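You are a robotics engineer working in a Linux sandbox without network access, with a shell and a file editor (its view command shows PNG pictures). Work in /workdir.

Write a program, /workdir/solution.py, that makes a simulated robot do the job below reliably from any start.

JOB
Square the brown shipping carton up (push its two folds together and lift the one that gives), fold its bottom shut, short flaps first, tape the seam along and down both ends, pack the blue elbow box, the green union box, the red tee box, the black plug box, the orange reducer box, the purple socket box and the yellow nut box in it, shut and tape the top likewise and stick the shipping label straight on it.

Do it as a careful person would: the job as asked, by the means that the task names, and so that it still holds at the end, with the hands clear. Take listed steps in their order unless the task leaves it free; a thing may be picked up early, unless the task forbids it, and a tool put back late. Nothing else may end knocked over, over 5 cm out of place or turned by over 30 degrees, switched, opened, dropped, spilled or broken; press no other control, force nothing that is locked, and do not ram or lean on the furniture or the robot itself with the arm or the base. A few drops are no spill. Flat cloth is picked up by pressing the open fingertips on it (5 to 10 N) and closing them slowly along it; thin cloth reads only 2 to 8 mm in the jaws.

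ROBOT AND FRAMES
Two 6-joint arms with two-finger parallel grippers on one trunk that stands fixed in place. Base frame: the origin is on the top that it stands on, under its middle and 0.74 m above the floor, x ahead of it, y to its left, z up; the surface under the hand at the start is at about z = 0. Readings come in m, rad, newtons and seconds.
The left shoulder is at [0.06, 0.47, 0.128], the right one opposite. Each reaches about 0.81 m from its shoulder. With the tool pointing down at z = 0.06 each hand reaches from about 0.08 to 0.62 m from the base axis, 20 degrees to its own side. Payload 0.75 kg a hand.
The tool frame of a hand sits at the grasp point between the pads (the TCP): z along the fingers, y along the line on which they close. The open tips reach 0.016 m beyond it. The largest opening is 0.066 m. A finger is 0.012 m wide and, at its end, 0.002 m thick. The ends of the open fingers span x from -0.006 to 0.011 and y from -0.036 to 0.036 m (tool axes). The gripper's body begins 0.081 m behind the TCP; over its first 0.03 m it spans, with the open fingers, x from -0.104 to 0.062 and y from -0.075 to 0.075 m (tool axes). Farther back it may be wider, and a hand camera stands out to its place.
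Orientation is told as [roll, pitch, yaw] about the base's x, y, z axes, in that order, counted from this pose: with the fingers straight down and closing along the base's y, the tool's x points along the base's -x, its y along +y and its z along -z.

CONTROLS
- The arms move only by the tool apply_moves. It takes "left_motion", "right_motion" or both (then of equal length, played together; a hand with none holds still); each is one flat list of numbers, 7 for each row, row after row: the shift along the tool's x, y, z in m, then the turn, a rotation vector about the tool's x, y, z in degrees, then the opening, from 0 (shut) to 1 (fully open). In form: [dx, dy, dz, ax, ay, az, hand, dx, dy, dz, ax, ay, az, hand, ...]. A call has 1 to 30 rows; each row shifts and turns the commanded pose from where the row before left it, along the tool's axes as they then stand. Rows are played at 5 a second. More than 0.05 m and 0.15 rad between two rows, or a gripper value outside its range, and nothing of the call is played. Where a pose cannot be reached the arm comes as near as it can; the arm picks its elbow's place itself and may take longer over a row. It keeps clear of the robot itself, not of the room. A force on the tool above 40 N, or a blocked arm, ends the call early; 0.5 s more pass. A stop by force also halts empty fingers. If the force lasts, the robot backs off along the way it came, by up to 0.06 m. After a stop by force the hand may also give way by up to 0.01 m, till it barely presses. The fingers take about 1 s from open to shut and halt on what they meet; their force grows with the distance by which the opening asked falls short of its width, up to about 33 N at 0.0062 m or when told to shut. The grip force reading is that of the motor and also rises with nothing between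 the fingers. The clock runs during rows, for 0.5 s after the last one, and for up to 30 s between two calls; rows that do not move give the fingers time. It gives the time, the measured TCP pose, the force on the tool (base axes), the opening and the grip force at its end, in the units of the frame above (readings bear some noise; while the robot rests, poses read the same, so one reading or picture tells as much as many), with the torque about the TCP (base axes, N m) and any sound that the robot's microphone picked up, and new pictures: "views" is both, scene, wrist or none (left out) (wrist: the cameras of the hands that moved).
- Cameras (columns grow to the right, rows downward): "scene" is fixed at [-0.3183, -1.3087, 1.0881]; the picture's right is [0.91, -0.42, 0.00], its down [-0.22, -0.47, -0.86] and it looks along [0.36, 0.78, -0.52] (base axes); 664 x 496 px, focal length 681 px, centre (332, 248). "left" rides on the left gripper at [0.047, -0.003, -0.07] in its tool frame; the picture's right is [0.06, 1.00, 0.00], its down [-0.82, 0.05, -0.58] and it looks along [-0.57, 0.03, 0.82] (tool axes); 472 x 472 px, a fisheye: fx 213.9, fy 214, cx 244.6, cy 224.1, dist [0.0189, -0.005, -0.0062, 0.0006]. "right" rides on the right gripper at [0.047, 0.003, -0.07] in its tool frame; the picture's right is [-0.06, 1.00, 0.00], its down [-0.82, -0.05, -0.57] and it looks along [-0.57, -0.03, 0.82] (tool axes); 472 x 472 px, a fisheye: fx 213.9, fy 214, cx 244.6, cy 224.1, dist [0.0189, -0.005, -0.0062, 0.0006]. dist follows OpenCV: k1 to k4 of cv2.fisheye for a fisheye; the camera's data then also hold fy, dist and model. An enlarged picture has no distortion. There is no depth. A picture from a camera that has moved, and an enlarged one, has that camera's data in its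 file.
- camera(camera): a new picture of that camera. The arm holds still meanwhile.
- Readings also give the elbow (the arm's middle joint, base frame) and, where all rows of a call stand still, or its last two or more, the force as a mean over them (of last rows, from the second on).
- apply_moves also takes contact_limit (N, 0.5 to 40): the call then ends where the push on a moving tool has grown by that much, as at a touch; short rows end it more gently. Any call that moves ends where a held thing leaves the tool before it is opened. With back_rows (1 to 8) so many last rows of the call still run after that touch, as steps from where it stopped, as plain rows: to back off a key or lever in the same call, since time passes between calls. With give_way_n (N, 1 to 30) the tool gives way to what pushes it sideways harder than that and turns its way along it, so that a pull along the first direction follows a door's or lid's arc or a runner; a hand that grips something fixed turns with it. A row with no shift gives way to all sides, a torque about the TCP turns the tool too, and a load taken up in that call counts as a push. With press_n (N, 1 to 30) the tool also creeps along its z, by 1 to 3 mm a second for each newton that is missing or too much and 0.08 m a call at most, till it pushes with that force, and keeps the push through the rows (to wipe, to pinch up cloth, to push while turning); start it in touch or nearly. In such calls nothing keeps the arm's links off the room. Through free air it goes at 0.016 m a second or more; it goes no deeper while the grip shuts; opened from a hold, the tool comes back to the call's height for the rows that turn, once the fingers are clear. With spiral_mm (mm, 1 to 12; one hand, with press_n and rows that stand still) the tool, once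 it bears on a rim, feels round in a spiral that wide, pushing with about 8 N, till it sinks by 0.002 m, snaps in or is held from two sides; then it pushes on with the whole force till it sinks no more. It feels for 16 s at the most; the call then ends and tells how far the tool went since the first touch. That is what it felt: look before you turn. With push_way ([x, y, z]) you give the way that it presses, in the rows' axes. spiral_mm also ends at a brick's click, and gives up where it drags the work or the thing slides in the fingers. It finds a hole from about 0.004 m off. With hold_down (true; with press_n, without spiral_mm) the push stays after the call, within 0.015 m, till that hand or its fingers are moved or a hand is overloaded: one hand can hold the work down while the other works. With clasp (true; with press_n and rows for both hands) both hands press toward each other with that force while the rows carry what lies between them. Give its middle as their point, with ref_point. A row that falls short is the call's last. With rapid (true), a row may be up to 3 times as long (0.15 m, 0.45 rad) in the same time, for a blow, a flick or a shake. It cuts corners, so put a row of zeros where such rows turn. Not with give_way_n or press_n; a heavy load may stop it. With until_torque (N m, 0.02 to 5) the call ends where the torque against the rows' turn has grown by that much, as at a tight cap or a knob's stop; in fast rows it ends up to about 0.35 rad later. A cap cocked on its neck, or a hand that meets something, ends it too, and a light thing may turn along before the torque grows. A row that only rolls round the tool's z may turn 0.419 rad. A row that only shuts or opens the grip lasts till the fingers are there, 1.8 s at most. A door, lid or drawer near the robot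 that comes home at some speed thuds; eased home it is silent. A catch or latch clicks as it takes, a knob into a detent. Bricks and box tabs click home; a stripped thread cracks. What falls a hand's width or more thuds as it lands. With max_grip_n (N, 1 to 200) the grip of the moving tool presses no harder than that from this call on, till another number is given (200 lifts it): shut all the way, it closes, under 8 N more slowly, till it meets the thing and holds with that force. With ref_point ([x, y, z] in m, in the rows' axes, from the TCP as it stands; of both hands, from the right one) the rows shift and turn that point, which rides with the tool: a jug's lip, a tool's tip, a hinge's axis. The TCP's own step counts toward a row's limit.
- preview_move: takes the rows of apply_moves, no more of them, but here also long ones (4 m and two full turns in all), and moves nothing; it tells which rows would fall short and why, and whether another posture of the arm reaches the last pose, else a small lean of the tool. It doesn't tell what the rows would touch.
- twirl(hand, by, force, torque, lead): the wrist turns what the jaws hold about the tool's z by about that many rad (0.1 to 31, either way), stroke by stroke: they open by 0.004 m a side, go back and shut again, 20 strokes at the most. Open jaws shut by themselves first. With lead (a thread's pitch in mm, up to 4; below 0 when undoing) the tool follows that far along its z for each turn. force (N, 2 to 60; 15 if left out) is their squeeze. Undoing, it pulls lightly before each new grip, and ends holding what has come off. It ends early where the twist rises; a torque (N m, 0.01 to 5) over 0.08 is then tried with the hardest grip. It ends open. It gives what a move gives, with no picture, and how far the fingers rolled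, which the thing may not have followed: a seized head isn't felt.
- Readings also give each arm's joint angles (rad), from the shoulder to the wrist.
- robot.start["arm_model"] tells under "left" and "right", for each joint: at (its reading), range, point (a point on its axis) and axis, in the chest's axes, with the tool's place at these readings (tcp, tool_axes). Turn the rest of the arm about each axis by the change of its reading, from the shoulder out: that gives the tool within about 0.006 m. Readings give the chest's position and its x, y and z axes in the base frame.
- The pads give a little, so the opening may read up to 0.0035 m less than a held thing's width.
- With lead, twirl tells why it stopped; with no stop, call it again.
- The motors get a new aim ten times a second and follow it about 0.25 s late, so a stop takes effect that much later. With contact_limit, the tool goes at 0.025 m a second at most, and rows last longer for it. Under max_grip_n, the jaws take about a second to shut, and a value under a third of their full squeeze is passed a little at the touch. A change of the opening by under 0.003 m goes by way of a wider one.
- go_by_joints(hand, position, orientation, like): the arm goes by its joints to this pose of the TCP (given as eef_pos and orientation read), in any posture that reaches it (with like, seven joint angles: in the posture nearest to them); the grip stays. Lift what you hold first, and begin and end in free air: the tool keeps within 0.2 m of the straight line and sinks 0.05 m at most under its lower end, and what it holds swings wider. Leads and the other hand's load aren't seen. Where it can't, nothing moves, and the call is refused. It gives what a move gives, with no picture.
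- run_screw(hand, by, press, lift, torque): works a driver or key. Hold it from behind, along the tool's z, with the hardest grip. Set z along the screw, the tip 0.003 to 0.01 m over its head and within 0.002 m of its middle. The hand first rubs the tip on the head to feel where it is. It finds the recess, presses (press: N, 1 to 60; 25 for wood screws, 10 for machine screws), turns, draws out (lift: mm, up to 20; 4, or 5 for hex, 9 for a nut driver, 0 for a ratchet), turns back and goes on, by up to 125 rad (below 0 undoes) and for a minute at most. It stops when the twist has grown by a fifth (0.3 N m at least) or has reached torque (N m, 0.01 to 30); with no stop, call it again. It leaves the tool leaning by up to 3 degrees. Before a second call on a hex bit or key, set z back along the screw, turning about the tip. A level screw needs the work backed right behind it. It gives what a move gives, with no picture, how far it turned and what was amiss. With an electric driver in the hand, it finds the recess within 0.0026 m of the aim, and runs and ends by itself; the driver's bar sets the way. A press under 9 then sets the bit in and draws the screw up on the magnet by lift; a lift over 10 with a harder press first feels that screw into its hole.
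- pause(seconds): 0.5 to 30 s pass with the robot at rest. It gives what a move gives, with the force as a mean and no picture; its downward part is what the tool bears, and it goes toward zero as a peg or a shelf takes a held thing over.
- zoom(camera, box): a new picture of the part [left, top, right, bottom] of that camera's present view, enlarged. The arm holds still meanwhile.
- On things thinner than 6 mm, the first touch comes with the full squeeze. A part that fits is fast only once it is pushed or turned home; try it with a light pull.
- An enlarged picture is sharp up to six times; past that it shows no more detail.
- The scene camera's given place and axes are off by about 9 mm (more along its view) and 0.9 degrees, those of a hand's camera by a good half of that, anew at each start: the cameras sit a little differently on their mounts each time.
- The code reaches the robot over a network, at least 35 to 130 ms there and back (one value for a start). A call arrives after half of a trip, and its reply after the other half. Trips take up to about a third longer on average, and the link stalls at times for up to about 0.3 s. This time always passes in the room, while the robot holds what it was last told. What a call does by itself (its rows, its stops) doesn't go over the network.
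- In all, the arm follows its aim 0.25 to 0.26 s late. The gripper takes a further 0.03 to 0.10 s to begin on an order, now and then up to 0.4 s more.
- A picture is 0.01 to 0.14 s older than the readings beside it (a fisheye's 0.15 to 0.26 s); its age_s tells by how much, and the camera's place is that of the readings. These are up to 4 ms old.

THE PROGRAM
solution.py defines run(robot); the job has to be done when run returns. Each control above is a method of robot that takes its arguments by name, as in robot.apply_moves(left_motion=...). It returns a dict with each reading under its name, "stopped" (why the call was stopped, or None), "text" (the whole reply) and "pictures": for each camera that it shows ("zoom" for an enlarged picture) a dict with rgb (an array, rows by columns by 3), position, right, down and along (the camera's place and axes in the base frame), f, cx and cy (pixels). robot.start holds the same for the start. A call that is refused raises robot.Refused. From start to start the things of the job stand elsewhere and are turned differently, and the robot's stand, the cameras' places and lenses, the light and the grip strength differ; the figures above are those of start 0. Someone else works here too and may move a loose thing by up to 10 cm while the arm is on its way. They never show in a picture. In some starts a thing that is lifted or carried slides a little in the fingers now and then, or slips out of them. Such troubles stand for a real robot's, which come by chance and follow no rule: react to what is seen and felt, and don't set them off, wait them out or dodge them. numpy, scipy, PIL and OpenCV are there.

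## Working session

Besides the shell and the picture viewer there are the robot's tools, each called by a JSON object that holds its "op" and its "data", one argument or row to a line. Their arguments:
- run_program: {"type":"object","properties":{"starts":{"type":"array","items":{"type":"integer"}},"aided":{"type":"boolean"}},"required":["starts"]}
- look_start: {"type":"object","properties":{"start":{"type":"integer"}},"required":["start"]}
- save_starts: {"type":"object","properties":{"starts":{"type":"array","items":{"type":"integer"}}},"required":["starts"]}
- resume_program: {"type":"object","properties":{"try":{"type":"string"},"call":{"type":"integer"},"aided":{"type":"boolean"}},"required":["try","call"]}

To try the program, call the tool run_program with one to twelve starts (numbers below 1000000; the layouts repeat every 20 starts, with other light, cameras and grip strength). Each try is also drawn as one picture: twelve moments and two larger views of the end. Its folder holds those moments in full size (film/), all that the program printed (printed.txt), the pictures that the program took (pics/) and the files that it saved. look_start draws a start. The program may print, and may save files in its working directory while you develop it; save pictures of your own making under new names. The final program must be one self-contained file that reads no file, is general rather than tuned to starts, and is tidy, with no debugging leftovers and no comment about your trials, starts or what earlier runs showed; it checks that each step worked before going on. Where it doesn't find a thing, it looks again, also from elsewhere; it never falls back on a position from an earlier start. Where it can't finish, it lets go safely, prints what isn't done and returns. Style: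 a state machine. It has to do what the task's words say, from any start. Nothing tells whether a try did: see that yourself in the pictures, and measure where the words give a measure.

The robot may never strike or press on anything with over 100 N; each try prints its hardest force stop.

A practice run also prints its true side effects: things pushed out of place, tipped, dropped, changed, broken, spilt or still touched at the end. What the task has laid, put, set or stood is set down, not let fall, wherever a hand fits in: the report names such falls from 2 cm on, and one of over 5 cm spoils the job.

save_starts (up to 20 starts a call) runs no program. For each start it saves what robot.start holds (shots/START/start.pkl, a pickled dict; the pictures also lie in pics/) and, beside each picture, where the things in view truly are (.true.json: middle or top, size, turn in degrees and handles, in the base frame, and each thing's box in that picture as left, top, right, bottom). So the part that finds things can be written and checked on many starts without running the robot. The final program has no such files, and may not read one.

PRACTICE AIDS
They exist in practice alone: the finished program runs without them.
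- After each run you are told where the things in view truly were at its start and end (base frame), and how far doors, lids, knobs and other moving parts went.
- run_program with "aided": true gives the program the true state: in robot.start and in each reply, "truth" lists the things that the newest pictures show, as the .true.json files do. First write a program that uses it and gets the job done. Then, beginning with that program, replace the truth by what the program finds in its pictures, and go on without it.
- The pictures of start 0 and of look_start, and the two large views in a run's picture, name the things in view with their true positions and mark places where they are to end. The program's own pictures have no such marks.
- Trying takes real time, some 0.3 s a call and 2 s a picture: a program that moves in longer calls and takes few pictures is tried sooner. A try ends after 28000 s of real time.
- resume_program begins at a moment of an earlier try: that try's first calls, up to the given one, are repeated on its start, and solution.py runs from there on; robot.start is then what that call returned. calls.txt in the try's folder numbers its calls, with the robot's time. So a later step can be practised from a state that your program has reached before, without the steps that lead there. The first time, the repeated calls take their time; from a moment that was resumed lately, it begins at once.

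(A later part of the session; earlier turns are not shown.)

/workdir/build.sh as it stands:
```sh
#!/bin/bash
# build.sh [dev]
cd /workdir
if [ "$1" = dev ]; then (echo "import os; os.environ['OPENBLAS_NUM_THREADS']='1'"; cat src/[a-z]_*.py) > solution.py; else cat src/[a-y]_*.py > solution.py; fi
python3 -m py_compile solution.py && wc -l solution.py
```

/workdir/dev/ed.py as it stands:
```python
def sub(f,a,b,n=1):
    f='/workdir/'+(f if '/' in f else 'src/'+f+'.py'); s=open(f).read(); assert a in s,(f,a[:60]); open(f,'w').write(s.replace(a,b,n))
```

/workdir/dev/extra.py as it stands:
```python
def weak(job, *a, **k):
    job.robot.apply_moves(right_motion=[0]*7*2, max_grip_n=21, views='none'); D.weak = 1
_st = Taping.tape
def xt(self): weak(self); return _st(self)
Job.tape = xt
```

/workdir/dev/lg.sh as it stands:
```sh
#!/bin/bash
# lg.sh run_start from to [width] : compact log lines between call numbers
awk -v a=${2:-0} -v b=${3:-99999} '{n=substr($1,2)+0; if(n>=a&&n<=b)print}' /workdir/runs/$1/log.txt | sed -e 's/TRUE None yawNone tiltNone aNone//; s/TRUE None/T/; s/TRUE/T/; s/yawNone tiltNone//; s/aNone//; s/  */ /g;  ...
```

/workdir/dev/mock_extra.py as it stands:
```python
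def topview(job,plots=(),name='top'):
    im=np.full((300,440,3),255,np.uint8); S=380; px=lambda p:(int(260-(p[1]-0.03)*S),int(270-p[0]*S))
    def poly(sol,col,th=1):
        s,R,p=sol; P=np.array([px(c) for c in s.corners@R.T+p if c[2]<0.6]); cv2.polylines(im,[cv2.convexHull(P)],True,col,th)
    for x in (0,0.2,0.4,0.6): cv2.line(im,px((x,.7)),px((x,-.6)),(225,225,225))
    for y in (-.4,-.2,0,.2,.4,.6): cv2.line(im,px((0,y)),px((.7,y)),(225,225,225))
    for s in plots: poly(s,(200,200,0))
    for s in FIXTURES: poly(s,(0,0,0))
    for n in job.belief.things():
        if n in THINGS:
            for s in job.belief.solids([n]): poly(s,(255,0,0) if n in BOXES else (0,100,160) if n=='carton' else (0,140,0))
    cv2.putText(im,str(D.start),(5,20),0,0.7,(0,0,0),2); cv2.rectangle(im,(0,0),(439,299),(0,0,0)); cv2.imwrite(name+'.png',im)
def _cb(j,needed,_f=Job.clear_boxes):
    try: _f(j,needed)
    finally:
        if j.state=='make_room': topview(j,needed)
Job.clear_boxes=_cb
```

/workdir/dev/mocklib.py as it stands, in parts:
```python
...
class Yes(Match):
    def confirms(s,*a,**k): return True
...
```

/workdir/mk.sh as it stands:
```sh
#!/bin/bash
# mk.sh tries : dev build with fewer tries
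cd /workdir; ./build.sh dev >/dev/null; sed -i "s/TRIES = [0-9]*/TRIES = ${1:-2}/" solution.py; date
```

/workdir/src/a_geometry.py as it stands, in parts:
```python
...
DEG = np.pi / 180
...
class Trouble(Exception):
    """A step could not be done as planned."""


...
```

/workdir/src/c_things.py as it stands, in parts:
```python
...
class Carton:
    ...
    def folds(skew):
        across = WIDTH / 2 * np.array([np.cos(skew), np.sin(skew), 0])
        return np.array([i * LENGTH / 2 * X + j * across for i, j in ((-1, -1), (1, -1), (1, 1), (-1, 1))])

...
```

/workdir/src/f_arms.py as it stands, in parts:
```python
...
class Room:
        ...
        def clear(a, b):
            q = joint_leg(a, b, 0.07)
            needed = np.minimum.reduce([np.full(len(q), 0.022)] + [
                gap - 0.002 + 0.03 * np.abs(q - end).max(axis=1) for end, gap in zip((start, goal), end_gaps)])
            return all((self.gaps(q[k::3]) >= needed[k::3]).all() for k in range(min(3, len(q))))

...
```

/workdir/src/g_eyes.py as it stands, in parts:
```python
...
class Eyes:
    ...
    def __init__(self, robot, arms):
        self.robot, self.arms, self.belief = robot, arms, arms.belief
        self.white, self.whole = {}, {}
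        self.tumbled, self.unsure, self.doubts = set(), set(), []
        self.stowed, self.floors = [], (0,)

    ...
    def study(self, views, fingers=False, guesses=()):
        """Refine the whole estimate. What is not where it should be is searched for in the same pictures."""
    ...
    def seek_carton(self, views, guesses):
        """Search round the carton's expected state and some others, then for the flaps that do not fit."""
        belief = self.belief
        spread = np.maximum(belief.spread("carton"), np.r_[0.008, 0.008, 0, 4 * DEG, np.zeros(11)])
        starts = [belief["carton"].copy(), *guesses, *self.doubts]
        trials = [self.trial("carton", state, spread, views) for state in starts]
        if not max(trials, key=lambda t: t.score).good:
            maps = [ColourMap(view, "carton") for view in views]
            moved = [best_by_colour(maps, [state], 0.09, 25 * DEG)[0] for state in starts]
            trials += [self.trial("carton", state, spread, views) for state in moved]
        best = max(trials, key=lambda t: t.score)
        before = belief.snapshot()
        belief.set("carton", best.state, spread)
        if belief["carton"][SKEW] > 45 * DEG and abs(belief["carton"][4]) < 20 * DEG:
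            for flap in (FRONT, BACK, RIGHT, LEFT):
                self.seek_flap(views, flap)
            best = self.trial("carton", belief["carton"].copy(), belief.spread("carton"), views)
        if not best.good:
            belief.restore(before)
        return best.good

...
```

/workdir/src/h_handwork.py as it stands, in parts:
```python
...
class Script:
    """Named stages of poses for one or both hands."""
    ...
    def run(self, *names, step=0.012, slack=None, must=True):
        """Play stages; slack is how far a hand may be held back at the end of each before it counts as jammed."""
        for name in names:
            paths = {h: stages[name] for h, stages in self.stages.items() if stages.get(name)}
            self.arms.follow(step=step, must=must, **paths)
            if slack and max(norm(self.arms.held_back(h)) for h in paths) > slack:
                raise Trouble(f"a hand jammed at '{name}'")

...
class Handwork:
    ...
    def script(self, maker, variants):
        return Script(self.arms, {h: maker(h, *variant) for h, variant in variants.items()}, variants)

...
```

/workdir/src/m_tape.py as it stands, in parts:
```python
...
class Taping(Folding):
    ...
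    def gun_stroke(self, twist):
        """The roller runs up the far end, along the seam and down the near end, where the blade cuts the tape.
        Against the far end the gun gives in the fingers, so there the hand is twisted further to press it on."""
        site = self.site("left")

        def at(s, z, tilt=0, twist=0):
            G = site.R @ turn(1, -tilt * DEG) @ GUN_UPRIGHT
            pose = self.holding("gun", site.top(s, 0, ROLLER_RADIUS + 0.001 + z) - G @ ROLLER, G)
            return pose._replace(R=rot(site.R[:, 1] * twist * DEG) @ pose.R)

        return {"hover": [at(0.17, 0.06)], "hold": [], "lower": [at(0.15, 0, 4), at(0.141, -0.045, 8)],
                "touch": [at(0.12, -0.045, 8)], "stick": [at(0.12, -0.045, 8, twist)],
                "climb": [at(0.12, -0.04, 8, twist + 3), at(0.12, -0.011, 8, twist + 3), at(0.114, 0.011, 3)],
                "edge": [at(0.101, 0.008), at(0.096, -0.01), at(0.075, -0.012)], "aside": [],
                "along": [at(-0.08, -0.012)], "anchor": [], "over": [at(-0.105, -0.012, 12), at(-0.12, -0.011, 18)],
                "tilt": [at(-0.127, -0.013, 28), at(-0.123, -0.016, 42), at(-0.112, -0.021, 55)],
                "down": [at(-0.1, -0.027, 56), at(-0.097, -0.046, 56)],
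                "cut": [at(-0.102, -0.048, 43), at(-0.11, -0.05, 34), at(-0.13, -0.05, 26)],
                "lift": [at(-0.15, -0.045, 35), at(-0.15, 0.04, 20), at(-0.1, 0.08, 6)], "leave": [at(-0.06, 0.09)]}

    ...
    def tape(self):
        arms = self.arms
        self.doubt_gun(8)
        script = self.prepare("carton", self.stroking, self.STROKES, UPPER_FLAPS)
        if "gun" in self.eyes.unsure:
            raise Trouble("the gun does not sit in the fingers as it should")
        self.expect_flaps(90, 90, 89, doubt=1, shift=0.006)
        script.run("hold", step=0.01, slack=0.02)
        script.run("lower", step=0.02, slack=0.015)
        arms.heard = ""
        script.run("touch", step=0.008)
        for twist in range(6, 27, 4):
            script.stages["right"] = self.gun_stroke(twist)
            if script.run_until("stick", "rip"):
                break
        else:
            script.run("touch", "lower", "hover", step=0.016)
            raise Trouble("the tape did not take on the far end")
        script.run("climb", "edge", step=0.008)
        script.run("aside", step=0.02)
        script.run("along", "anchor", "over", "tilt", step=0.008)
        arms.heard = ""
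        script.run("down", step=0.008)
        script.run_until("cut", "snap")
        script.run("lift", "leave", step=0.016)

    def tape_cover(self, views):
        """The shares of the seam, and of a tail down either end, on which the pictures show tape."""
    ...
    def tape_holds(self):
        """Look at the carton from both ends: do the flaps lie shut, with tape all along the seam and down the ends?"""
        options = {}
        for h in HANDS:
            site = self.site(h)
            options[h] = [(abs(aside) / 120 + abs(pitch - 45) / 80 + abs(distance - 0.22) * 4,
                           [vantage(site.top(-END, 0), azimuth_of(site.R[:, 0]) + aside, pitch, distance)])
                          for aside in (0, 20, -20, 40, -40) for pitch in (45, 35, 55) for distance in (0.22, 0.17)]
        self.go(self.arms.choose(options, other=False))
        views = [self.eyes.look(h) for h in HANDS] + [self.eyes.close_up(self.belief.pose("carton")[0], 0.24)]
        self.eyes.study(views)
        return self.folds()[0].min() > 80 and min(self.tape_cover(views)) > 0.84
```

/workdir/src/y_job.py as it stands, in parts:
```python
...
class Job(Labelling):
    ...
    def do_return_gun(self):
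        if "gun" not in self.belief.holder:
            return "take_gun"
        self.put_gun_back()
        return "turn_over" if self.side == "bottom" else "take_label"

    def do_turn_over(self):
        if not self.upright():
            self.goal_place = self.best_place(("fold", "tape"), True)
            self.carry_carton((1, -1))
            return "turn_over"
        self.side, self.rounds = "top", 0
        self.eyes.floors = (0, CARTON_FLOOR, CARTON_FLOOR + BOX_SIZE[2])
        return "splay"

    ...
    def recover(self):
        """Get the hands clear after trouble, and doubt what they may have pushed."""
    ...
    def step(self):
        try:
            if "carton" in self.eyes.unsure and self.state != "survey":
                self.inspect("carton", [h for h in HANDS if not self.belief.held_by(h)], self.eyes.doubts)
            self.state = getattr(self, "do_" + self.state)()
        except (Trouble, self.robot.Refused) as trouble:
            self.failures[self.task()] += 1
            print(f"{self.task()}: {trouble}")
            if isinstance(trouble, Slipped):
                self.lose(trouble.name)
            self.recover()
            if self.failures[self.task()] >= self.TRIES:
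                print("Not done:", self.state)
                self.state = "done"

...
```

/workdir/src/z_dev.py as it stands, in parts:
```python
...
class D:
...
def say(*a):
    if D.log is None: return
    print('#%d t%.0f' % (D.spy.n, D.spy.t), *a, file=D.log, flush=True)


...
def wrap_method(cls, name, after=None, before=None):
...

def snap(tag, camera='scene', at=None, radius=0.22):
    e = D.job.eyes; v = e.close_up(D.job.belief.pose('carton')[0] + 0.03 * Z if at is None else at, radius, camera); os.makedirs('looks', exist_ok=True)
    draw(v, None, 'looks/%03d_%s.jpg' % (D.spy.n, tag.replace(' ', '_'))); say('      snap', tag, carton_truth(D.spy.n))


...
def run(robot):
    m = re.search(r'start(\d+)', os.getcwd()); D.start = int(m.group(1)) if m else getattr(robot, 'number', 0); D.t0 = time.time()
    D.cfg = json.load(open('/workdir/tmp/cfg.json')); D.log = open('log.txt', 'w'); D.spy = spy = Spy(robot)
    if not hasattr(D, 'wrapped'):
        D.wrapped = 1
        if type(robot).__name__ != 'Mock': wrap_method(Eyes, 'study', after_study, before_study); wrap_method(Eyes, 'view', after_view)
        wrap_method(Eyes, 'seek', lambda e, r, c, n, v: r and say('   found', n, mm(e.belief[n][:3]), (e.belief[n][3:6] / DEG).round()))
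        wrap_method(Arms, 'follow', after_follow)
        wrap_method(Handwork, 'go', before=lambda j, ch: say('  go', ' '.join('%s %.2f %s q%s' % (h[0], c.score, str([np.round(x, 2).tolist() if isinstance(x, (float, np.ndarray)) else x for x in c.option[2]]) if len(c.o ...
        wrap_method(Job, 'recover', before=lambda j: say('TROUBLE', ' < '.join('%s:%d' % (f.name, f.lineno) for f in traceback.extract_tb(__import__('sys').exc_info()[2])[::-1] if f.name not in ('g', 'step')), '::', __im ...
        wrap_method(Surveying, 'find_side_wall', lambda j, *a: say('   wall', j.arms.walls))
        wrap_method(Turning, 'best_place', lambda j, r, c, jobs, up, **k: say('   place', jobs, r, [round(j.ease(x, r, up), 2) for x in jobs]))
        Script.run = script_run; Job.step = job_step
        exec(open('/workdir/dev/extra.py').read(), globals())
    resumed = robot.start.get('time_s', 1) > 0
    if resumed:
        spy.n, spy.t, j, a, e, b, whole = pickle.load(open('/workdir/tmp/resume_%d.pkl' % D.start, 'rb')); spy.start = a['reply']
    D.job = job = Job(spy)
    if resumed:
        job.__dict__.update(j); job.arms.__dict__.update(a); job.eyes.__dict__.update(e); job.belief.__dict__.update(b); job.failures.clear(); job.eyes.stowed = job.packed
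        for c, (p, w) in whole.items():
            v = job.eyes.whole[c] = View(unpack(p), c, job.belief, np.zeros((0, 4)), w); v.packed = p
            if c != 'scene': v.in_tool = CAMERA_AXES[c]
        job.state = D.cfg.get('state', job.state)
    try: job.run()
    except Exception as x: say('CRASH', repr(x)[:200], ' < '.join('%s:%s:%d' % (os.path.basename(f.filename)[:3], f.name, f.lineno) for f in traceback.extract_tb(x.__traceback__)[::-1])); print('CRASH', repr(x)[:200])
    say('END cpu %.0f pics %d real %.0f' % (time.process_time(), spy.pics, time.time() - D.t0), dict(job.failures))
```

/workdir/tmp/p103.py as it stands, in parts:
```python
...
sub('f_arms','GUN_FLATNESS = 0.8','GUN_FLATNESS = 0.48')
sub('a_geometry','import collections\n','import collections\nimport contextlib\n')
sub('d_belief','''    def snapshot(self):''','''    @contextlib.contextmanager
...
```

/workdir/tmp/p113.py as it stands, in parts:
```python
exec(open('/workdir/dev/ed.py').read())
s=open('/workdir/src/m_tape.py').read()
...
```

```bash
cd /workdir; cat > tmp/p114.py <<'E'
exec(open('/workdir/dev/ed.py').read())
sub('m_tape','''"lower": [at(0.15, 0, 4), at(0.141, -0.045, 8)],
                "touch": [at(0.12, -0.045, 8)], "stick": [at(0.12, -0.045, 8, twist)],
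                "climb": [at(0.12, -0.04, 8, twist + 3),''','''"lower": [at(0.15, 0, 4), at(0.141, -0.052, 8)],
                "touch": [at(0.12, -0.052, 8)], "stick": [at(0.12, -0.052, 8, twist)],
                "climb": [at(0.12, -0.048, 8, twist + 3),''')
sub('m_tape','''        script.run("climb", "edge", step=0.008)
''','''        script.run("climb", "edge", step=0.008)
        self.eyes.sealed = True
''')
sub('m_tape','''        return self.folds()[0].min() > 80 and min(self.tape_cover(views)) > 0.84
''','''        return min(self.tape_cover(views)) > 0.84
''')
sub('m_tape','''do the flaps lie shut, with tape all along the seam and down the ends?''','''does tape run all along the seam and down the ends?''')
sub('m_tape','''        self.eyes.study(views)
''','''        if not self.eyes.study(views).confirms("carton"):
            self.eyes.sealed = False
            raise Trouble("the carton is not as expected")
''')
sub('g_eyes','''self.stowed, self.floors = [], (0,)''','''self.stowed, self.floors, self.sealed = [], (0,), False''')
sub('g_eyes','''abs(belief["carton"][4]) < 20 * DEG:
            for flap''','''abs(belief["carton"][4]) < 20 * DEG and not self.sealed:
            for flap''')
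sub('y_job','''        return "turn_over" if self.side == "bottom" else "take_label"
''','''        return "check_tape"

    def do_check_tape(self):
        if not self.tape_holds():
            self.taped.discard(self.side)
            self.eyes.sealed = False
            raise Trouble("the tape has gaps", then="fold")
        return "turn_over" if self.side == "bottom" else "take_label"
''')
sub('y_job','''            self.recover()
''','''            self.recover()
            self.state = getattr(trouble, "then", None) or self.state
''')
sub('y_job','''        self.side, self.rounds = "top", 0
''','''        self.side, self.rounds, self.eyes.sealed = "top", 0, False
''')
sub('a_geometry','''    """A step could not be done as planned."""
''','''    """A step could not be done as planned; then names the state to go on from, if it is another one."""

    def __init__(self, text, then=None):
        super().__init__(text)
        self.then = then
''')
sub('z_dev','''        wrap_method(Arms, 'follow', after_follow)
''','''        wrap_method(Arms, 'follow', after_follow)
        wrap_method(Taping, 'tape_cover', lambda j, r, *a: say('   cover', np.round(r, 2)))
''')
sub('z_dev','''job.failures.clear();''','''job.failures.clear(); job.eyes.__dict__.setdefault('sealed', False);''')
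sub('z_dev','''def snap(tag''','''def until(self, name, sound, _run=Script.run_until, **k):
    D.stage = name; r = _run(self, name, sound, **k); D.stage = ''; return r


def snap(tag''')
sub('z_dev','''Script.run = script_run;''','''Script.run = script_run; Script.run_until = until;''')
E
python3 tmp/p114.py; echo '{"truth":1,"snap":["lay","near","draw"],"stop":[]}' > tmp/cfg.json; ./mk.sh 3; cat dev/mock2.py | head -80; cat dev/mocklib.py | head -40
```

```text
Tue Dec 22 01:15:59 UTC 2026
exec(open("/workdir/dev/mocklib.py").read())
for n in map(int,sys.argv[1:]):
    os.makedirs(f'/workdir/tmp/mock/start{n}',exist_ok=True); os.chdir(f'/workdir/tmp/mock/start{n}'); t=time.process_time()
    r=Mock(n); print('--',n,end=' '); run(r); print('t%.0f cpu%.0f pics%d calls%d'%(r.t,time.process_time()-t,D.spy.pics,D.spy.n),dict(D.job.failures),flush=True)
"""kinematic mock: python3 dev/mock2.py start..."""
import sys,os,glob,json,pickle
os.environ['OPENBLAS_NUM_THREADS']='1'
for _f in sorted(glob.glob('/workdir/src/[a-z]_*.py')): exec(compile(open(_f).read(),_f,'exec'))
class Refused(Exception): pass
class Mock:
    mock=1; Refused=Refused
    def __init__(s,n):
        s.number=n; s.start=pickle.load(open(f'/workdir/shots/{n}/start.pkl','rb')); s.q={h:read_joints(s.start,h) for h in HANDS}; s.cmd={h:read_pose(s.start,h) for h in HANDS}; s.o={h:0.066 for h in HANDS}; s.t=0
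    def reply(s):
        r={'stopped':None,'text':'heard: rip snap' if D.job.state=='tape' else '','time_s':s.t}
        for h in HANDS:
            q=D.job.arms.aim[h]; p,R=forward(h,q); st=as_state(p,R@FINGERS_DOWN); w=s.o[h]; fn=[f.name for f in traceback.extract_stack()]
            if w<0.001:
                held=D.job.belief.held_by(h)
                w=0.04 if held in BOXES or 'pick_box' in fn and h=='left' else 0 if held=='label' else 0.022 if held=='gun' or 'pick_gun' in fn and h=='right' else 0.003 if 'stand_up' in fn else 0
            r.update({h+'_eef_pos':p,h+'_orientation':st[[4,5,3]],h+'_width':w,h+'_contact_force':[0,-25,0],h+'_joint angles':np.insert(q*([-1,1,1,-1,1,-1] if h=='left' else 1),2,0)})
        return r
    def apply_moves(s,**k):
        for h in HANDS:
            if h+'_motion' in k:
                m=np.reshape(k[h+'_motion'],(-1,7)); assert len(m)<=30 and np.linalg.norm(m[:,:3],axis=1).max()<=0.05 and np.linalg.norm(m[:,3:6],axis=1).max()*DEG<=0.15; s.o[h]=m[-1,6]*0.066; n=len(m)
        s.t+=n*0.2+0.6; return s.reply()
    def pause(s,seconds): s.t+=seconds; return s.reply()
    def go_by_joints(s,**k): return s.reply()
class Yes(Match):
    def confirms(s,*a,**k): return True
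    def tally(s,*a,**k): return 100,100
def mstudy(s,views,**k): D.spy.pics+=len(views); s.unsure.clear(); return Yes()
def msurvey(j):
    n=D.start; T={}; rng=np.random.default_rng(n+D.cfg.get('seed',0)); b=j.belief
    for f in glob.glob(f'/workdir/shots/{n}/pics/*.true.json'): T.update({t['name']:t for t in json.load(open(f))['things']})
    for h in HANDS: b[h][:]=rng.normal(size=30)*ARM_SPREAD*0.8
    L=T['shipping label']; y=L['yaw']; b.set('feeder',[*(np.array(L['centre'])+0.026*heading(y+90))[:2],0.0365,y*DEG,0,0],JUST_FOUND)
    g=T.get('red tape gun',dict(centre=[0.4,-0.45,0.029],yaw=rng.uniform(-13,22))); b.set('gun',[*g['centre'],g['yaw']*DEG,0,0],JUST_FOUND)
    c=T[PRE]; m=np.array(c['centre'])+0.075*heading(c['yaw']); b.set('carton',lying_carton(m,c['yaw']*DEG,2*DEG),np.full(15,0.001))
    far=placed(rim(0.37,0.254,0),place_of(b['carton']))[:,0].max(); b.set('leaflet',[max(0.47,far+0.015,*[t['centre'][0]+0.05 for n_,t in T.items() if n_.endswith('box') and t['centre'][1]<0.25]),0.03,0,0,0,30*DEG],JUST_FOUND)
    for k,name in enumerate(BOXES):
        t=next((t for n_,t in T.items() if n_.startswith(name) and n_.endswith('box')),None)
        if t: b.set(name,[*t['centre'],t['yaw']*DEG,0,0],JUST_FOUND)
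```

```bash
cd /workdir; sed -n 40,70p dev/mocklib.py | cut -c1-200; echo "Taping.tape_cover=lambda s,v:[1,1,1]" >> dev/mocklib.py; cp dev/extra.py tmp/extra_weak.py; : > dev/extra.py; python3 dev/mock2.py 7 19; cp tmp/extra_weak.py dev/extra.py
```

```text
        if t: b.set(name,[*t['centre'],t['yaw']*DEG,0,0],JUST_FOUND)
    for name in BOXES:
        if name not in b:
            b.set(name,[0.1,0.25,0.018,1,0,0],JUST_FOUND); b[name][[0,1,3]]=j.free_spots(name,[plot(BENCH_MIDDLE,0,0.1,0.1)])[0]*[1,1,DEG]
    j.arms.walls[1]=[.63,.585,.635,.585,.585,.635,.635,.635,.605,.635,.635,.585,.635,.635,.635,.585,.685,.628,.635,.585][n]-0.002
    j.rest(*HANDS)
snap=lambda *a,**k:None
Eyes.look=Eyes.close_up=lambda s,*a,**k:None; Eyes.study=mstudy; Job.survey=msurvey; Job.label_on_feeder=lambda *a:False; Handwork.bear_down=lambda *a,**k:None
exec(open('/workdir/dev/mock_extra.py').read())

def setup(n,place=(0.33,0,-62),upright=False,upper=(0,0,0,0)):
    os.makedirs('/workdir/tmp/mock/x',exist_ok=True); os.chdir('/workdir/tmp/mock/x'); D.start=n; D.spy=Spy(Mock(n)); D.job=j=Job(D.spy); msurvey(j); b=j.belief
    for h in HANDS: b[h][:]=0
    b.absent.update(BOXES); j.goal_place=np.array(place,float)
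    b.set('carton',np.r_[place[:2],ON_BOTTOM if upright else ON_FLAPS,place[2]*DEG,0,0,88*DEG,np.array(upper)*DEG,np.full(4,90*DEG*upright)],np.full(15,1e-3)); return j
def why(j,h,stages,ignore=(),touch=('carton',)):
    a=j.arms; names=[(n,k) for n,ps in stages.items() for k in range(len(ps))]; poses=[p for ps in stages.values() for p in ps]; room=Room(a,h,ignore,touch,other=False); out=[]
    for q in a.postures_for(h,poses[0]):
        path=[q]
        for p in poses[1:]:
            path.append(a.solve(h,p,path[-1]))
            if path[-1] is None: break
        if path[-1] is None: out.append('lost@%s%d'%names[len(path)-1]); continue
        P=np.array(path); m=np.minimum(P-JOINT_LOW,JOINT_HIGH-P); m[:,2]=np.minimum(m[:,2],P[:,2]-0.3); m=np.column_stack([m,np.abs(P[:,4])-0.06]); i,k=np.unravel_index(m.argmin(),m.shape)
        g=room.gaps(P,np.array([p.opening or 0 for p in poses]),True); out.append('m%.2f j%d@%s%d g%d@%s%d'%(m.min(),k,*names[i],g.min()*1000,*names[g.argmin()]))
    return ' | '.join(out) or 'out of reach'
def loadck(run,name):
    n=int(run.split('start')[1]); f=sorted(glob.glob(f'/workdir/runs/{run}/ck_*{name}*.pkl'))[0]
    os.makedirs('/workdir/tmp/mock/x',exist_ok=True); os.chdir('/workdir/tmp/mock/x'); D.start=n; D.spy=Spy(Mock(n%20)); D.job=job=Job(D.spy)
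    _,_,j,a,e,b,whole=pickle.load(open(f,'rb')); job.__dict__.update(j); job.arms.__dict__.update(a); job.eyes.__dict__.update(e); job.belief.__dict__.update(b); job.eyes.stowed=job.packed
    return job
-- 7 t837 cpu28 pics173 calls313 {}
-- 19 t840 cpu29 pics172 calls313 {}
```

{"op": "resume_program", "data": {
  "try": "067_start7",
  "call": 239,
  "aided": true
}}

```text
start 7: the program ran to its end; ended at 530 s after 39 calls; force stops 0; side effects: oc gun is still touched; picture: runs/072_start7/film.png
truly, at the start (base frame, m): brown shipping carton middle [0.316, 0.112, 0.002], turned -82.0 degrees; blue elbow box middle [0.144, 0.215, 0.018], turned -134.0 degrees; brown shipping carton inside top [0.272, 0.105, 0.079], turned -82.0 degrees; green union box middle [0.438, 0.267, 0.018], turned -160.0 degrees; red tee box middle [0.499, 0.354, 0.018], turned 154.0 degrees; black plug box middle [0.404, 0.491, 0.018], turned 49.0 degrees; orange reducer box middle [0.1, 0.298, 0.018], turned -158.0 degrees; purple socket box middle [0.275, 0.377, 0.018], turned 20.0 degrees; yellow nut box middle [0.305, 0.284, 0.018], turned -18.0 degrees; shipping label middle [0.214, -0.229, 0.075], turned -85.0 degrees; red tape gun middle [0.377, -0.402, 0.029], turned 4.0 degrees; label feeder middle [0.24, -0.227, 0.038], turned -85.0 degrees; brown shipping carton left wall middle [0.312, 0.146, 0.008], turned to 2.0 degrees (shut 90.0, open 0.0); brown shipping carton left bottom flap middle [0.228, 0.135, 0.008], turned to 0.0 degrees (shut 90.0, open 0.0); brown shipping carton left top flap middle [0.396, 0.158, 0.008], turned to 0.0 degrees (shut 90.0, open 0.0); brown shipping carton front bottom flap middle [0.229, 0.099, 0.002], turned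 to 0.0 degrees (shut 90.0, open 0.0)
truly, at the end (base frame, m): brown shipping carton middle [0.309, -0.082, 0.127], turned -47.0 degrees; blue elbow box middle [0.084, 0.176, 0.018], turned -59.0 degrees; brown shipping carton inside top [0.365, -0.03, 0.171], turned -47.0 degrees; green union box middle [0.446, 0.282, 0.018], turned 150.0 degrees; red tee box middle [0.499, 0.354, 0.018], turned 154.0 degrees; black plug box middle [0.404, 0.491, 0.018], turned 49.0 degrees; orange reducer box middle [0.1, 0.298, 0.018], turned -158.0 degrees; purple socket box middle [0.275, 0.377, 0.018], turned 20.0 degrees; yellow nut box middle [0.372, 0.339, 0.018], turned 1.0 degrees; shipping label middle [0.214, -0.229, 0.075], turned -85.0 degrees; red tape gun middle [0.341, -0.438, 0.119], turned -85.0 degrees; brown shipping carton left bottom flap middle [0.315, 0.02, 0.173], turned to 90.0 degrees (shut 90.0, open 0.0); brown shipping carton back bottom flap middle [0.397, -0.008, 0.177], turned to 90.3 degrees (shut 90.0, open 0.0); brown shipping carton left wall middle [0.29, 0.049, 0.127], turned to 87.4 degrees (shut 90.0, open 0.0); label feeder middle [0.24, -0.227, 0.038], turned -85.0 degrees; brown shipping carton front bottom flap middle [0.337, -0.056, 0.177], turned to 90.3 degrees (shut 90.0, open 0.0)
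truly, parts that move: brown shipping carton left wall turns from 90 (shut) to 0 (open) degrees: 2 at the start, 2 to 87.5 on the way, 87.4 at the end; brown shipping carton left bottom flap turns from 90 (shut) to 0 (open) degrees: 0 at the start, 0 to 90 on the way, 90 at the end; brown shipping carton left top flap turns from 90 (shut) to 0 (open) degrees: 0 at the start, 0 to 0 on the way, 0 at the end; brown shipping carton front bottom flap turns from 90 (shut) to 0 (open) degrees: 0 at the start, 0 to 90.3 on the way, 90.3 at the end; brown shipping carton back bottom flap turns from 90 (shut) to 0 (open) degrees: 52.8 at the start, 52.8 to 90.3 on the way, 90.3 at the end; brown shipping carton back wall turns from 90 (shut) to 0 (open) degrees: 92.5 at the start, 92.5 to 92.6 on the way, 92.6 at the end; brown shipping carton right bottom flap turns from 90 (shut) to 0 (open) degrees: 88.7 at the start, 88.7 to 90 on the way, 90 at the end
return_gun (bottom): the right arm has no way to do this
return_gun (bottom): the right arm has no way to do this
return_gun (bottom): the right arm has no way to do this
Not done: return_gun
```

```bash
cd /workdir; dev/lg.sh 072_start7 247 999 150 | grep -v "      carton\| carton \[" | sed 's/ T \[.*yaw/ y/; s/tilt90 a87//' | head -150
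```

```text
#247 t461 look rls 0.5s car 308/336 gun 110/172[0,1,2] 
#248 t465 hold roller[166 15 57] rot[4 1 1] l[0 -1 12] w40 y-52.0  bB90 fB90 lB90 rB90
#249 t467 lower roller[139 -2 -45] rot[0 -7 0] r[2 -1 -5] w22 y-52.0  bB90 fB90 lB90 rB90
#250 t468 touch roller[127 0 -43] rot[0 -9 0] r[4 -3 -3] w22 y-52.0  bB90 fB90 lB90 rB90
#251 t469 stick roller[127 2 -45] rot[1 -8 -2] r[6 -4 -3] w22 y-52.0  bB90 fB90 lB90 rB90
#252 t470 apply_moves heard: rip
#252 t470 stick roller[127 2 -46] rot[1 -8 -2] r[6 -5 -3] w23 y-52.0  bB90 fB90 lB90 rB90
#253 t472 apply_moves heard: rip
#253 t472 climb roller[115 10 15] rot[3 -3 0] r[2 0 -3] w22 y-52.0  bB90 fB90 lB90 rB90
#254 t474 apply_moves heard: rip
#254 t474 edge roller[75 13 12] rot[5 1 0] r[1 -6 16] w22 y-52.0  bB90 fB90 lB90 rB90
#255 t478 aside roller[74 13 13] rot[5 1 -1] l[0 1 -1] w0 y-52.0  bB90 fB90 lB90 rB90
#256 t482 apply_moves heard: rip, rip, rip
#256 t482 along roller[-85 10 13] rot[4 3 0] r[1 -7 16] w22 y-52.0  bB90 fB90 lB90 rB90
#257 t485 anchor roller[-84 9 12] rot[3 2 0] l[-1 -4 19] w0 y-52.0  bB90 fB90 lB90 rB90
#258 t488 apply_moves heard: rip
#258 t488 over roller[-122 5 6] rot[2 -17 -1] r[-1 -3 10] w22 y-52.0  bB90 fB90 lB90 rB90
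#259 t493 apply_moves heard: rip
#259 t493 tilt roller[-126 1 -7] rot[2 -54 2] r[-15 2 10] w22 y-52.0  bB90 fB90 lB90 rB90
#260 t494 down roller[-124 -6 -9] rot[1 -60 1] r[-20 2 17] w22 y-47.0  bB90 fB90 lB90 rB90
#261 t496 cut roller[-125 -9 -7] rot[0 -47 0] r[-14 -3 25] w22 y-47.0  bB90 fB90 lB90 rB90
#262 t497 cut roller[-124 -9 -5] rot[0 -38 -1] r[-9 -7 30] w22 y-47.0  bB90 fB90 lB90 rB90
#263 t498 cut roller[-163 -5 -21] rot[0 -22 -1] r[1 -10 26] w22 y-47.0  bB90 fB90 lB90 rB90
#264 t502 lift roller[-133 -2 81] rot[-2 -4 0] r[3 0 -7] w22 y-47.0  bB90 fB90 lB90 rB90
#265 t504 leave roller[-92 -1 90] rot[-1 1 0] l[1 2 -2] w0 r[1 0 -7] w22 y-47.0  bB90 fB90 lB90 rB90
#265 t504 ===== return_gun cpu 3 pics 3 real 152
#265 t504 go r 0.29 [-13, 0, 90] q[0.6 0.4 1.8 -0.5 2.1 -2.2]
#266 t511 apply_moves heard: snap
#270 t519 found gun [48 -17 61] [0. 180. -56.]
#270 t519 look rs 2.4s car 143/155 gun 86/112[,1,-1,0] pur 5/12 UNSURE ['leaflet']
#270 t519 TROUBLE choose:1191 < prepare:1718 < put_gun_back:2563 < do_return_gun:2976 :: the right arm has no way to do this
#271 t522 r[-1 2 -3] w22 y-47.0  bB90 fB90 lB90 rB90
#271 t522 ===== return_gun cpu 6 pics 5 real 191
#271 t522 go l 0.97 q[-1. 0. 1.3 -0. 1.3 0. ]
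#275 t528 look ls 1.1s car 254/291 pur 11/17 UNSURE ['leaflet']
#275 t528 TROUBLE choose:1191 < prepare:1718 < put_gun_back:2563 < do_return_gun:2976 :: the right arm has no way to do this
#275 t528 ===== return_gun cpu 7 pics 7 real 205
#275 t528 go l 1.00 q[-1. 0. 1.3 -0. 1.3 0. ]
#278 t530 look ls 1.3s car 244/277 pur 10/17 UNSURE ['leaflet']
#278 t530 TROUBLE choose:1191 < prepare:1718 < put_gun_back:2563 < do_return_gun:2976 :: the right arm has no way to do this
#278 t530 END cpu 9 pics 9 real 212 {'return_gun (bottom)': 3}
```

```bash
cd /workdir && cat src/m_tape.py && cat tmp/cfg.json && cat dev/extra.py
```

```text
# ---------------------------------------------------------------- taping

GUN_GRIP, GUN_OPENING, HANDLE = np.array([-0.053, -0.017, 0]), 0.046, 0.024
GUN_IN_HAND = turn(1, 25 * DEG) @ FINGERS_DOWN @ HALF_ROLL
GUN_HELD = as_state(-GUN_IN_HAND.T @ GUN_GRIP, GUN_IN_HAND.T)
GUN_UPRIGHT = np.column_stack([-Z, X, -Y])
GUN_CORNERS = np.vstack([solid.corners + place for solid, place in zip(MODELS["gun"].solids, MODELS["gun"].places)])
GUN_WAYS = [(abs(turned) / 60 + abs(swivel) / 400, turned, swivel, toward) for turned in (0, 4, -4, 8, -8, 13, -13, 18, -18)
            for swivel, toward in ((0, -90), (0, 90), (-60, -30), (-80, 0), (65, 20))]


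def gun_rising(p, G, swivel, toward):
    """Poses of the gun from lying flat to hanging free. Lifted flat it would twist in the pads,
    so it is swivelled to suit the wrist and tipped over while the bench still bears it."""
    swivelled = turn(2, swivel * DEG) @ G
    axis = cross(Z, heading(azimuth_of(swivelled[:, 0]) + toward))
    axes = [turn(2, share * swivel * DEG) @ G for share in (0, 0.33, 0.66, 1)]
    axes += [rot(axis * angle * DEG) @ swivelled for angle in (16, 32, 48, 64)]
    poses = [(p * FLAT + (0.002 - (GUN_CORNERS @ R.T)[:, 2].min()) * Z, R) for R in axes]
    return poses + [(poses[-1][0] + 0.06 * Z, axes[-1])]


class Taping(Folding):
    def gun_grip(self, hand, turned, swivel, toward):
        """Take the lying gun by its handle; the closing fingers may turn it a little."""
        p, G = self.belief.pose("gun")
        point, G = p + G @ GUN_GRIP, turn(2, turned * DEG) @ G
        R = G @ GUN_IN_HAND
        return {"hover": [Pose(point - 0.1 * R[:, 2], R, GUN_OPENING)],
                "down": [Pose(point - back * R[:, 2], R, GUN_OPENING) for back in (0.04, 0)],
                "lift": [Pose(p + G @ GUN_GRIP, G @ GUN_IN_HAND, 0.0)
                         for p, G in gun_rising(point - G @ GUN_GRIP, G, swivel, toward)]}

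    def pick_gun(self):
        arms, belief = self.arms, self.belief
        self.inspect("gun", ["right"])
        options = self.options(self.gun_grip, {"right": GUN_WAYS})["right"]
        with belief.supposing():
            belief["gun"][:], belief.holder["gun"] = GUN_HELD, "right"
            choices = arms.rate("right", options, Room(arms, "right", other=False), least=0.006)
        script = self.prepare("gun", self.gun_grip, {"right": [(-choice.score, *choice.option[2]) for choice in choices[:4]]})
        if "gun" not in self.dropped and (self.gun_home is None or norm(belief.pose("gun")[0] - self.gun_left_at) > 0.025):
            self.gun_home = belief.pose("gun")
        script.run("down", step=0.015, slack=0.009)
        arms.grip(right=0.0)
        if not HANDLE - 0.006 < arms.width("right") < HANDLE + 0.005:
            arms.grip(right=GUN_OPENING)
            belief.loosen("gun", JUST_FOUND)
            raise Trouble("the gun's handle was missed")
        arms.hold("gun", "right", np.zeros(6))
        belief.set("gun", GUN_HELD, [0.003, 0.0005, 0.002, 0.004, 0.01, 0.01])
        script.run("lift", step=0.012)

    def doubt_gun(self, angle):
        """The gun can pivot between the pads."""
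        state = self.belief["gun"]
        self.belief.loosen("gun", [0.002, 0, 0.002])
        self.belief.stretch("gun", np.r_[cross(Y, state[:3]), 0, 0, 1] * angle * DEG)

    def gun_return(self, hand, turned, swivel, toward):
        p, G = self.gun_home
        hover, *down = [self.holding("gun", *pose) for pose in gun_rising(p, turn(2, turned * DEG) @ G, swivel, toward)[::-1]]
        opened = down[-1]._replace(opening=GUN_OPENING)
        return {"hover": [hover], "down": down, "open": [opened] * 2, "leave": [opened._replace(p=opened.p - 0.1 * opened.R[:, 2])]}

    def put_gun_back(self):
        belief = self.belief
        self.doubt_gun(6)
        script = self.prepare("gun", self.gun_return, {"right": GUN_WAYS})
        script.run("down", step=0.012)
        belief.let_go("gun", JUST_FOUND)
        belief.set("gun", as_state(self.gun_home[0], turn(2, script.variants["right"][0] * DEG) @ self.gun_home[1]), JUST_FOUND)
        script.run("open", "leave", step=0.02)
        if not self.glance("gun", ["right"]).confirms("gun"):
            self.inspect("gun", ["right"])
        self.gun_left_at = belief.pose("gun")[0]
        self.dropped.discard("gun")

    def gun_stroke(self, twist):
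        """The roller runs up the far end, along the seam and down the near end, where the blade cuts the tape.
        Against the far end the gun gives in the fingers, so there the hand is twisted further to press it on."""
        site = self.site("left")

        def at(s, z, tilt=0, twist=0):
            G = site.R @ turn(1, -tilt * DEG) @ GUN_UPRIGHT
            pose = self.holding("gun", site.top(s, 0, ROLLER_RADIUS + 0.001 + z) - G @ ROLLER, G)
            return pose._replace(R=rot(site.R[:, 1] * twist * DEG) @ pose.R)

        return {"hover": [at(0.17, 0.06)], "hold": [], "lower": [at(0.15, 0, 4), at(0.141, -0.052, 8)],
                "touch": [at(0.12, -0.052, 8)], "stick": [at(0.12, -0.052, 8, twist)],
                "climb": [at(0.12, -0.048, 8, twist + 3), at(0.12, -0.011, 8, twist + 3), at(0.114, 0.011, 3)],
                "edge": [at(0.101, 0.008), at(0.096, -0.01), at(0.075, -0.012)], "aside": [],
                "along": [at(-0.08, -0.012)], "anchor": [], "over": [at(-0.105, -0.012, 12), at(-0.12, -0.011, 18)],
                "tilt": [at(-0.127, -0.013, 28), at(-0.123, -0.016, 42), at(-0.112, -0.021, 55)],
                "down": [at(-0.1, -0.027, 56), at(-0.097, -0.046, 56)],
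                "cut": [at(-0.102, -0.048, 43), at(-0.11, -0.05, 34), at(-0.13, -0.05, 26)],
                "lift": [at(-0.15, -0.045, 35), at(-0.15, 0.04, 20), at(-0.1, 0.08, 6)], "leave": [at(-0.06, 0.09)]}

    def steadying(self, flip, azimuth, aside, pitch):
        """The left hand first holds the flaps shut, and then the carton down."""
        site = self.site("left")
        first = np.clip(self.folds()[0].min(), 42, 90)

        def across(fold, lift=0.0):
            inward, up = swung(fold, 0.055, 0.003)
            return tip_pose(site.by_long(HALF, up + lift + 0.005, 0), site.axes(azimuth, 60, 180 * flip),
                            min(FULL_OPENING, 2 * (HALF - inward) - 0.003))

        def beside(z, out=0.0):
            return tip_pose(site.top(0.02, 0.058 + out, z), site.axes(aside, pitch, 180 * flip), 0.0)

        return {"hover": [across(first, 0.05)],
                "hold": [across(first, 0.01), across(first), across((first + 90) / 2), across(90), across(90, -0.012)],
                "aside": [across(90, 0.02), across(90, 0.06), beside(0.06, 0.025)],
                "anchor": [beside(0.02), beside(-0.013)], "leave": [beside(0.06, 0.025)]}

    def stroking(self, hand, *variant):
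        return self.gun_stroke(*variant) if hand == "right" else self.steadying(*variant)

    STROKES = {"right": [(0, 14)],
               "left": [(abs(azimuth) / 150 + abs(aside + 50) / 150 + (pitch - 45) / 150, flip, azimuth, aside, pitch)
                        for flip in (0, 1) for azimuth in (0, -12) for aside in (-50, -65, -35) for pitch in (45, 57)]}

    def tape(self):
        arms = self.arms
        self.doubt_gun(8)
        script = self.prepare("carton", self.stroking, self.STROKES, UPPER_FLAPS)
        if "gun" in self.eyes.unsure:
            raise Trouble("the gun does not sit in the fingers as it should")
        self.expect_flaps(90, 90, 89, doubt=1, shift=0.006)
        script.run("hold", step=0.01, slack=0.02)
        script.run("lower", step=0.02, slack=0.015)
        arms.heard = ""
        script.run("touch", step=0.008)
        for twist in range(6, 27, 4):
            script.stages["right"] = self.gun_stroke(twist)
            if script.run_until("stick", "rip"):
                break
        else:
            script.run("touch", "lower", "hover", step=0.016)
            raise Trouble("the tape did not take on the far end")
        script.run("climb", "edge", step=0.008)
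        self.eyes.sealed = True
        script.run("aside", step=0.02)
        script.run("along", "anchor", "over", "tilt", step=0.008)
        arms.heard = ""
        script.run("down", step=0.008)
        script.run_until("cut", "snap")
        script.run("lift", "leave", step=0.016)

    def tape_cover(self, views):
        """The shares of the seam, and of a tail down either end, on which the pictures show tape."""
        site, covers = self.site("left"), []
        lines = [(Z, [site.top(s, 0) for s in np.linspace(-0.1, 0.1, 21)])]
        lines += [(end * site.R[:, 0], [site.top(end * (END + CARD / 2), 0, -z) for z in np.linspace(0.012, 0.038, 7)])
                  for end in (1, -1)]
        for normal, line in lines:
            points = np.array(line)[:, None] + np.array([-0.04, -0.011, 0.011, 0.04])[:, None] * site.R[:, 1]
            taped = np.zeros(len(line), bool)
            for view in views:
                pixels = view.pixels(points)
                rgb = view.sample(pixels)
                seen = (view.shows(pixels) & (unit(view.p - points) @ normal > 0.25) & (robot_likeness(rgb) < 0.5)).all(axis=1)
                tint = np.log(rgb[..., 0] + 0.02) - np.log(rgb[..., 2] + 0.02)
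                taped |= seen & (np.abs(tint[:, [1, 2]] - tint[:, [0, 3]]).min(axis=1) > 0.17)
            covers.append(taped.mean())
        return covers

    def tape_holds(self):
        """Look at the carton from both ends: does tape run all along the seam and down the ends?"""
        options = {}
        for h in HANDS:
            site = self.site(h)
            options[h] = [(abs(aside) / 120 + abs(pitch - 45) / 80 + abs(distance - 0.22) * 4,
                           [vantage(site.top(-END, 0), azimuth_of(site.R[:, 0]) + aside, pitch, distance)])
                          for aside in (0, 20, -20, 40, -40) for pitch in (45, 35, 55) for distance in (0.22, 0.17)]
        self.go(self.arms.choose(options, other=False))
        views = [self.eyes.look(h) for h in HANDS] + [self.eyes.close_up(self.belief.pose("carton")[0], 0.24)]
        if not self.eyes.study(views).confirms("carton"):
            self.eyes.sealed = False
            raise Trouble("the carton is not as expected")
        return min(self.tape_cover(views)) > 0.84


{"truth":1,"snap":["lay","near","draw"],"stop":[]}
def weak(job, *a, **k):
    job.robot.apply_moves(right_motion=[0]*7*2, max_grip_n=21, views='none'); D.weak = 1
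_st = Taping.tape
def xt(self): weak(self); return _st(self)
Job.tape = xt
```

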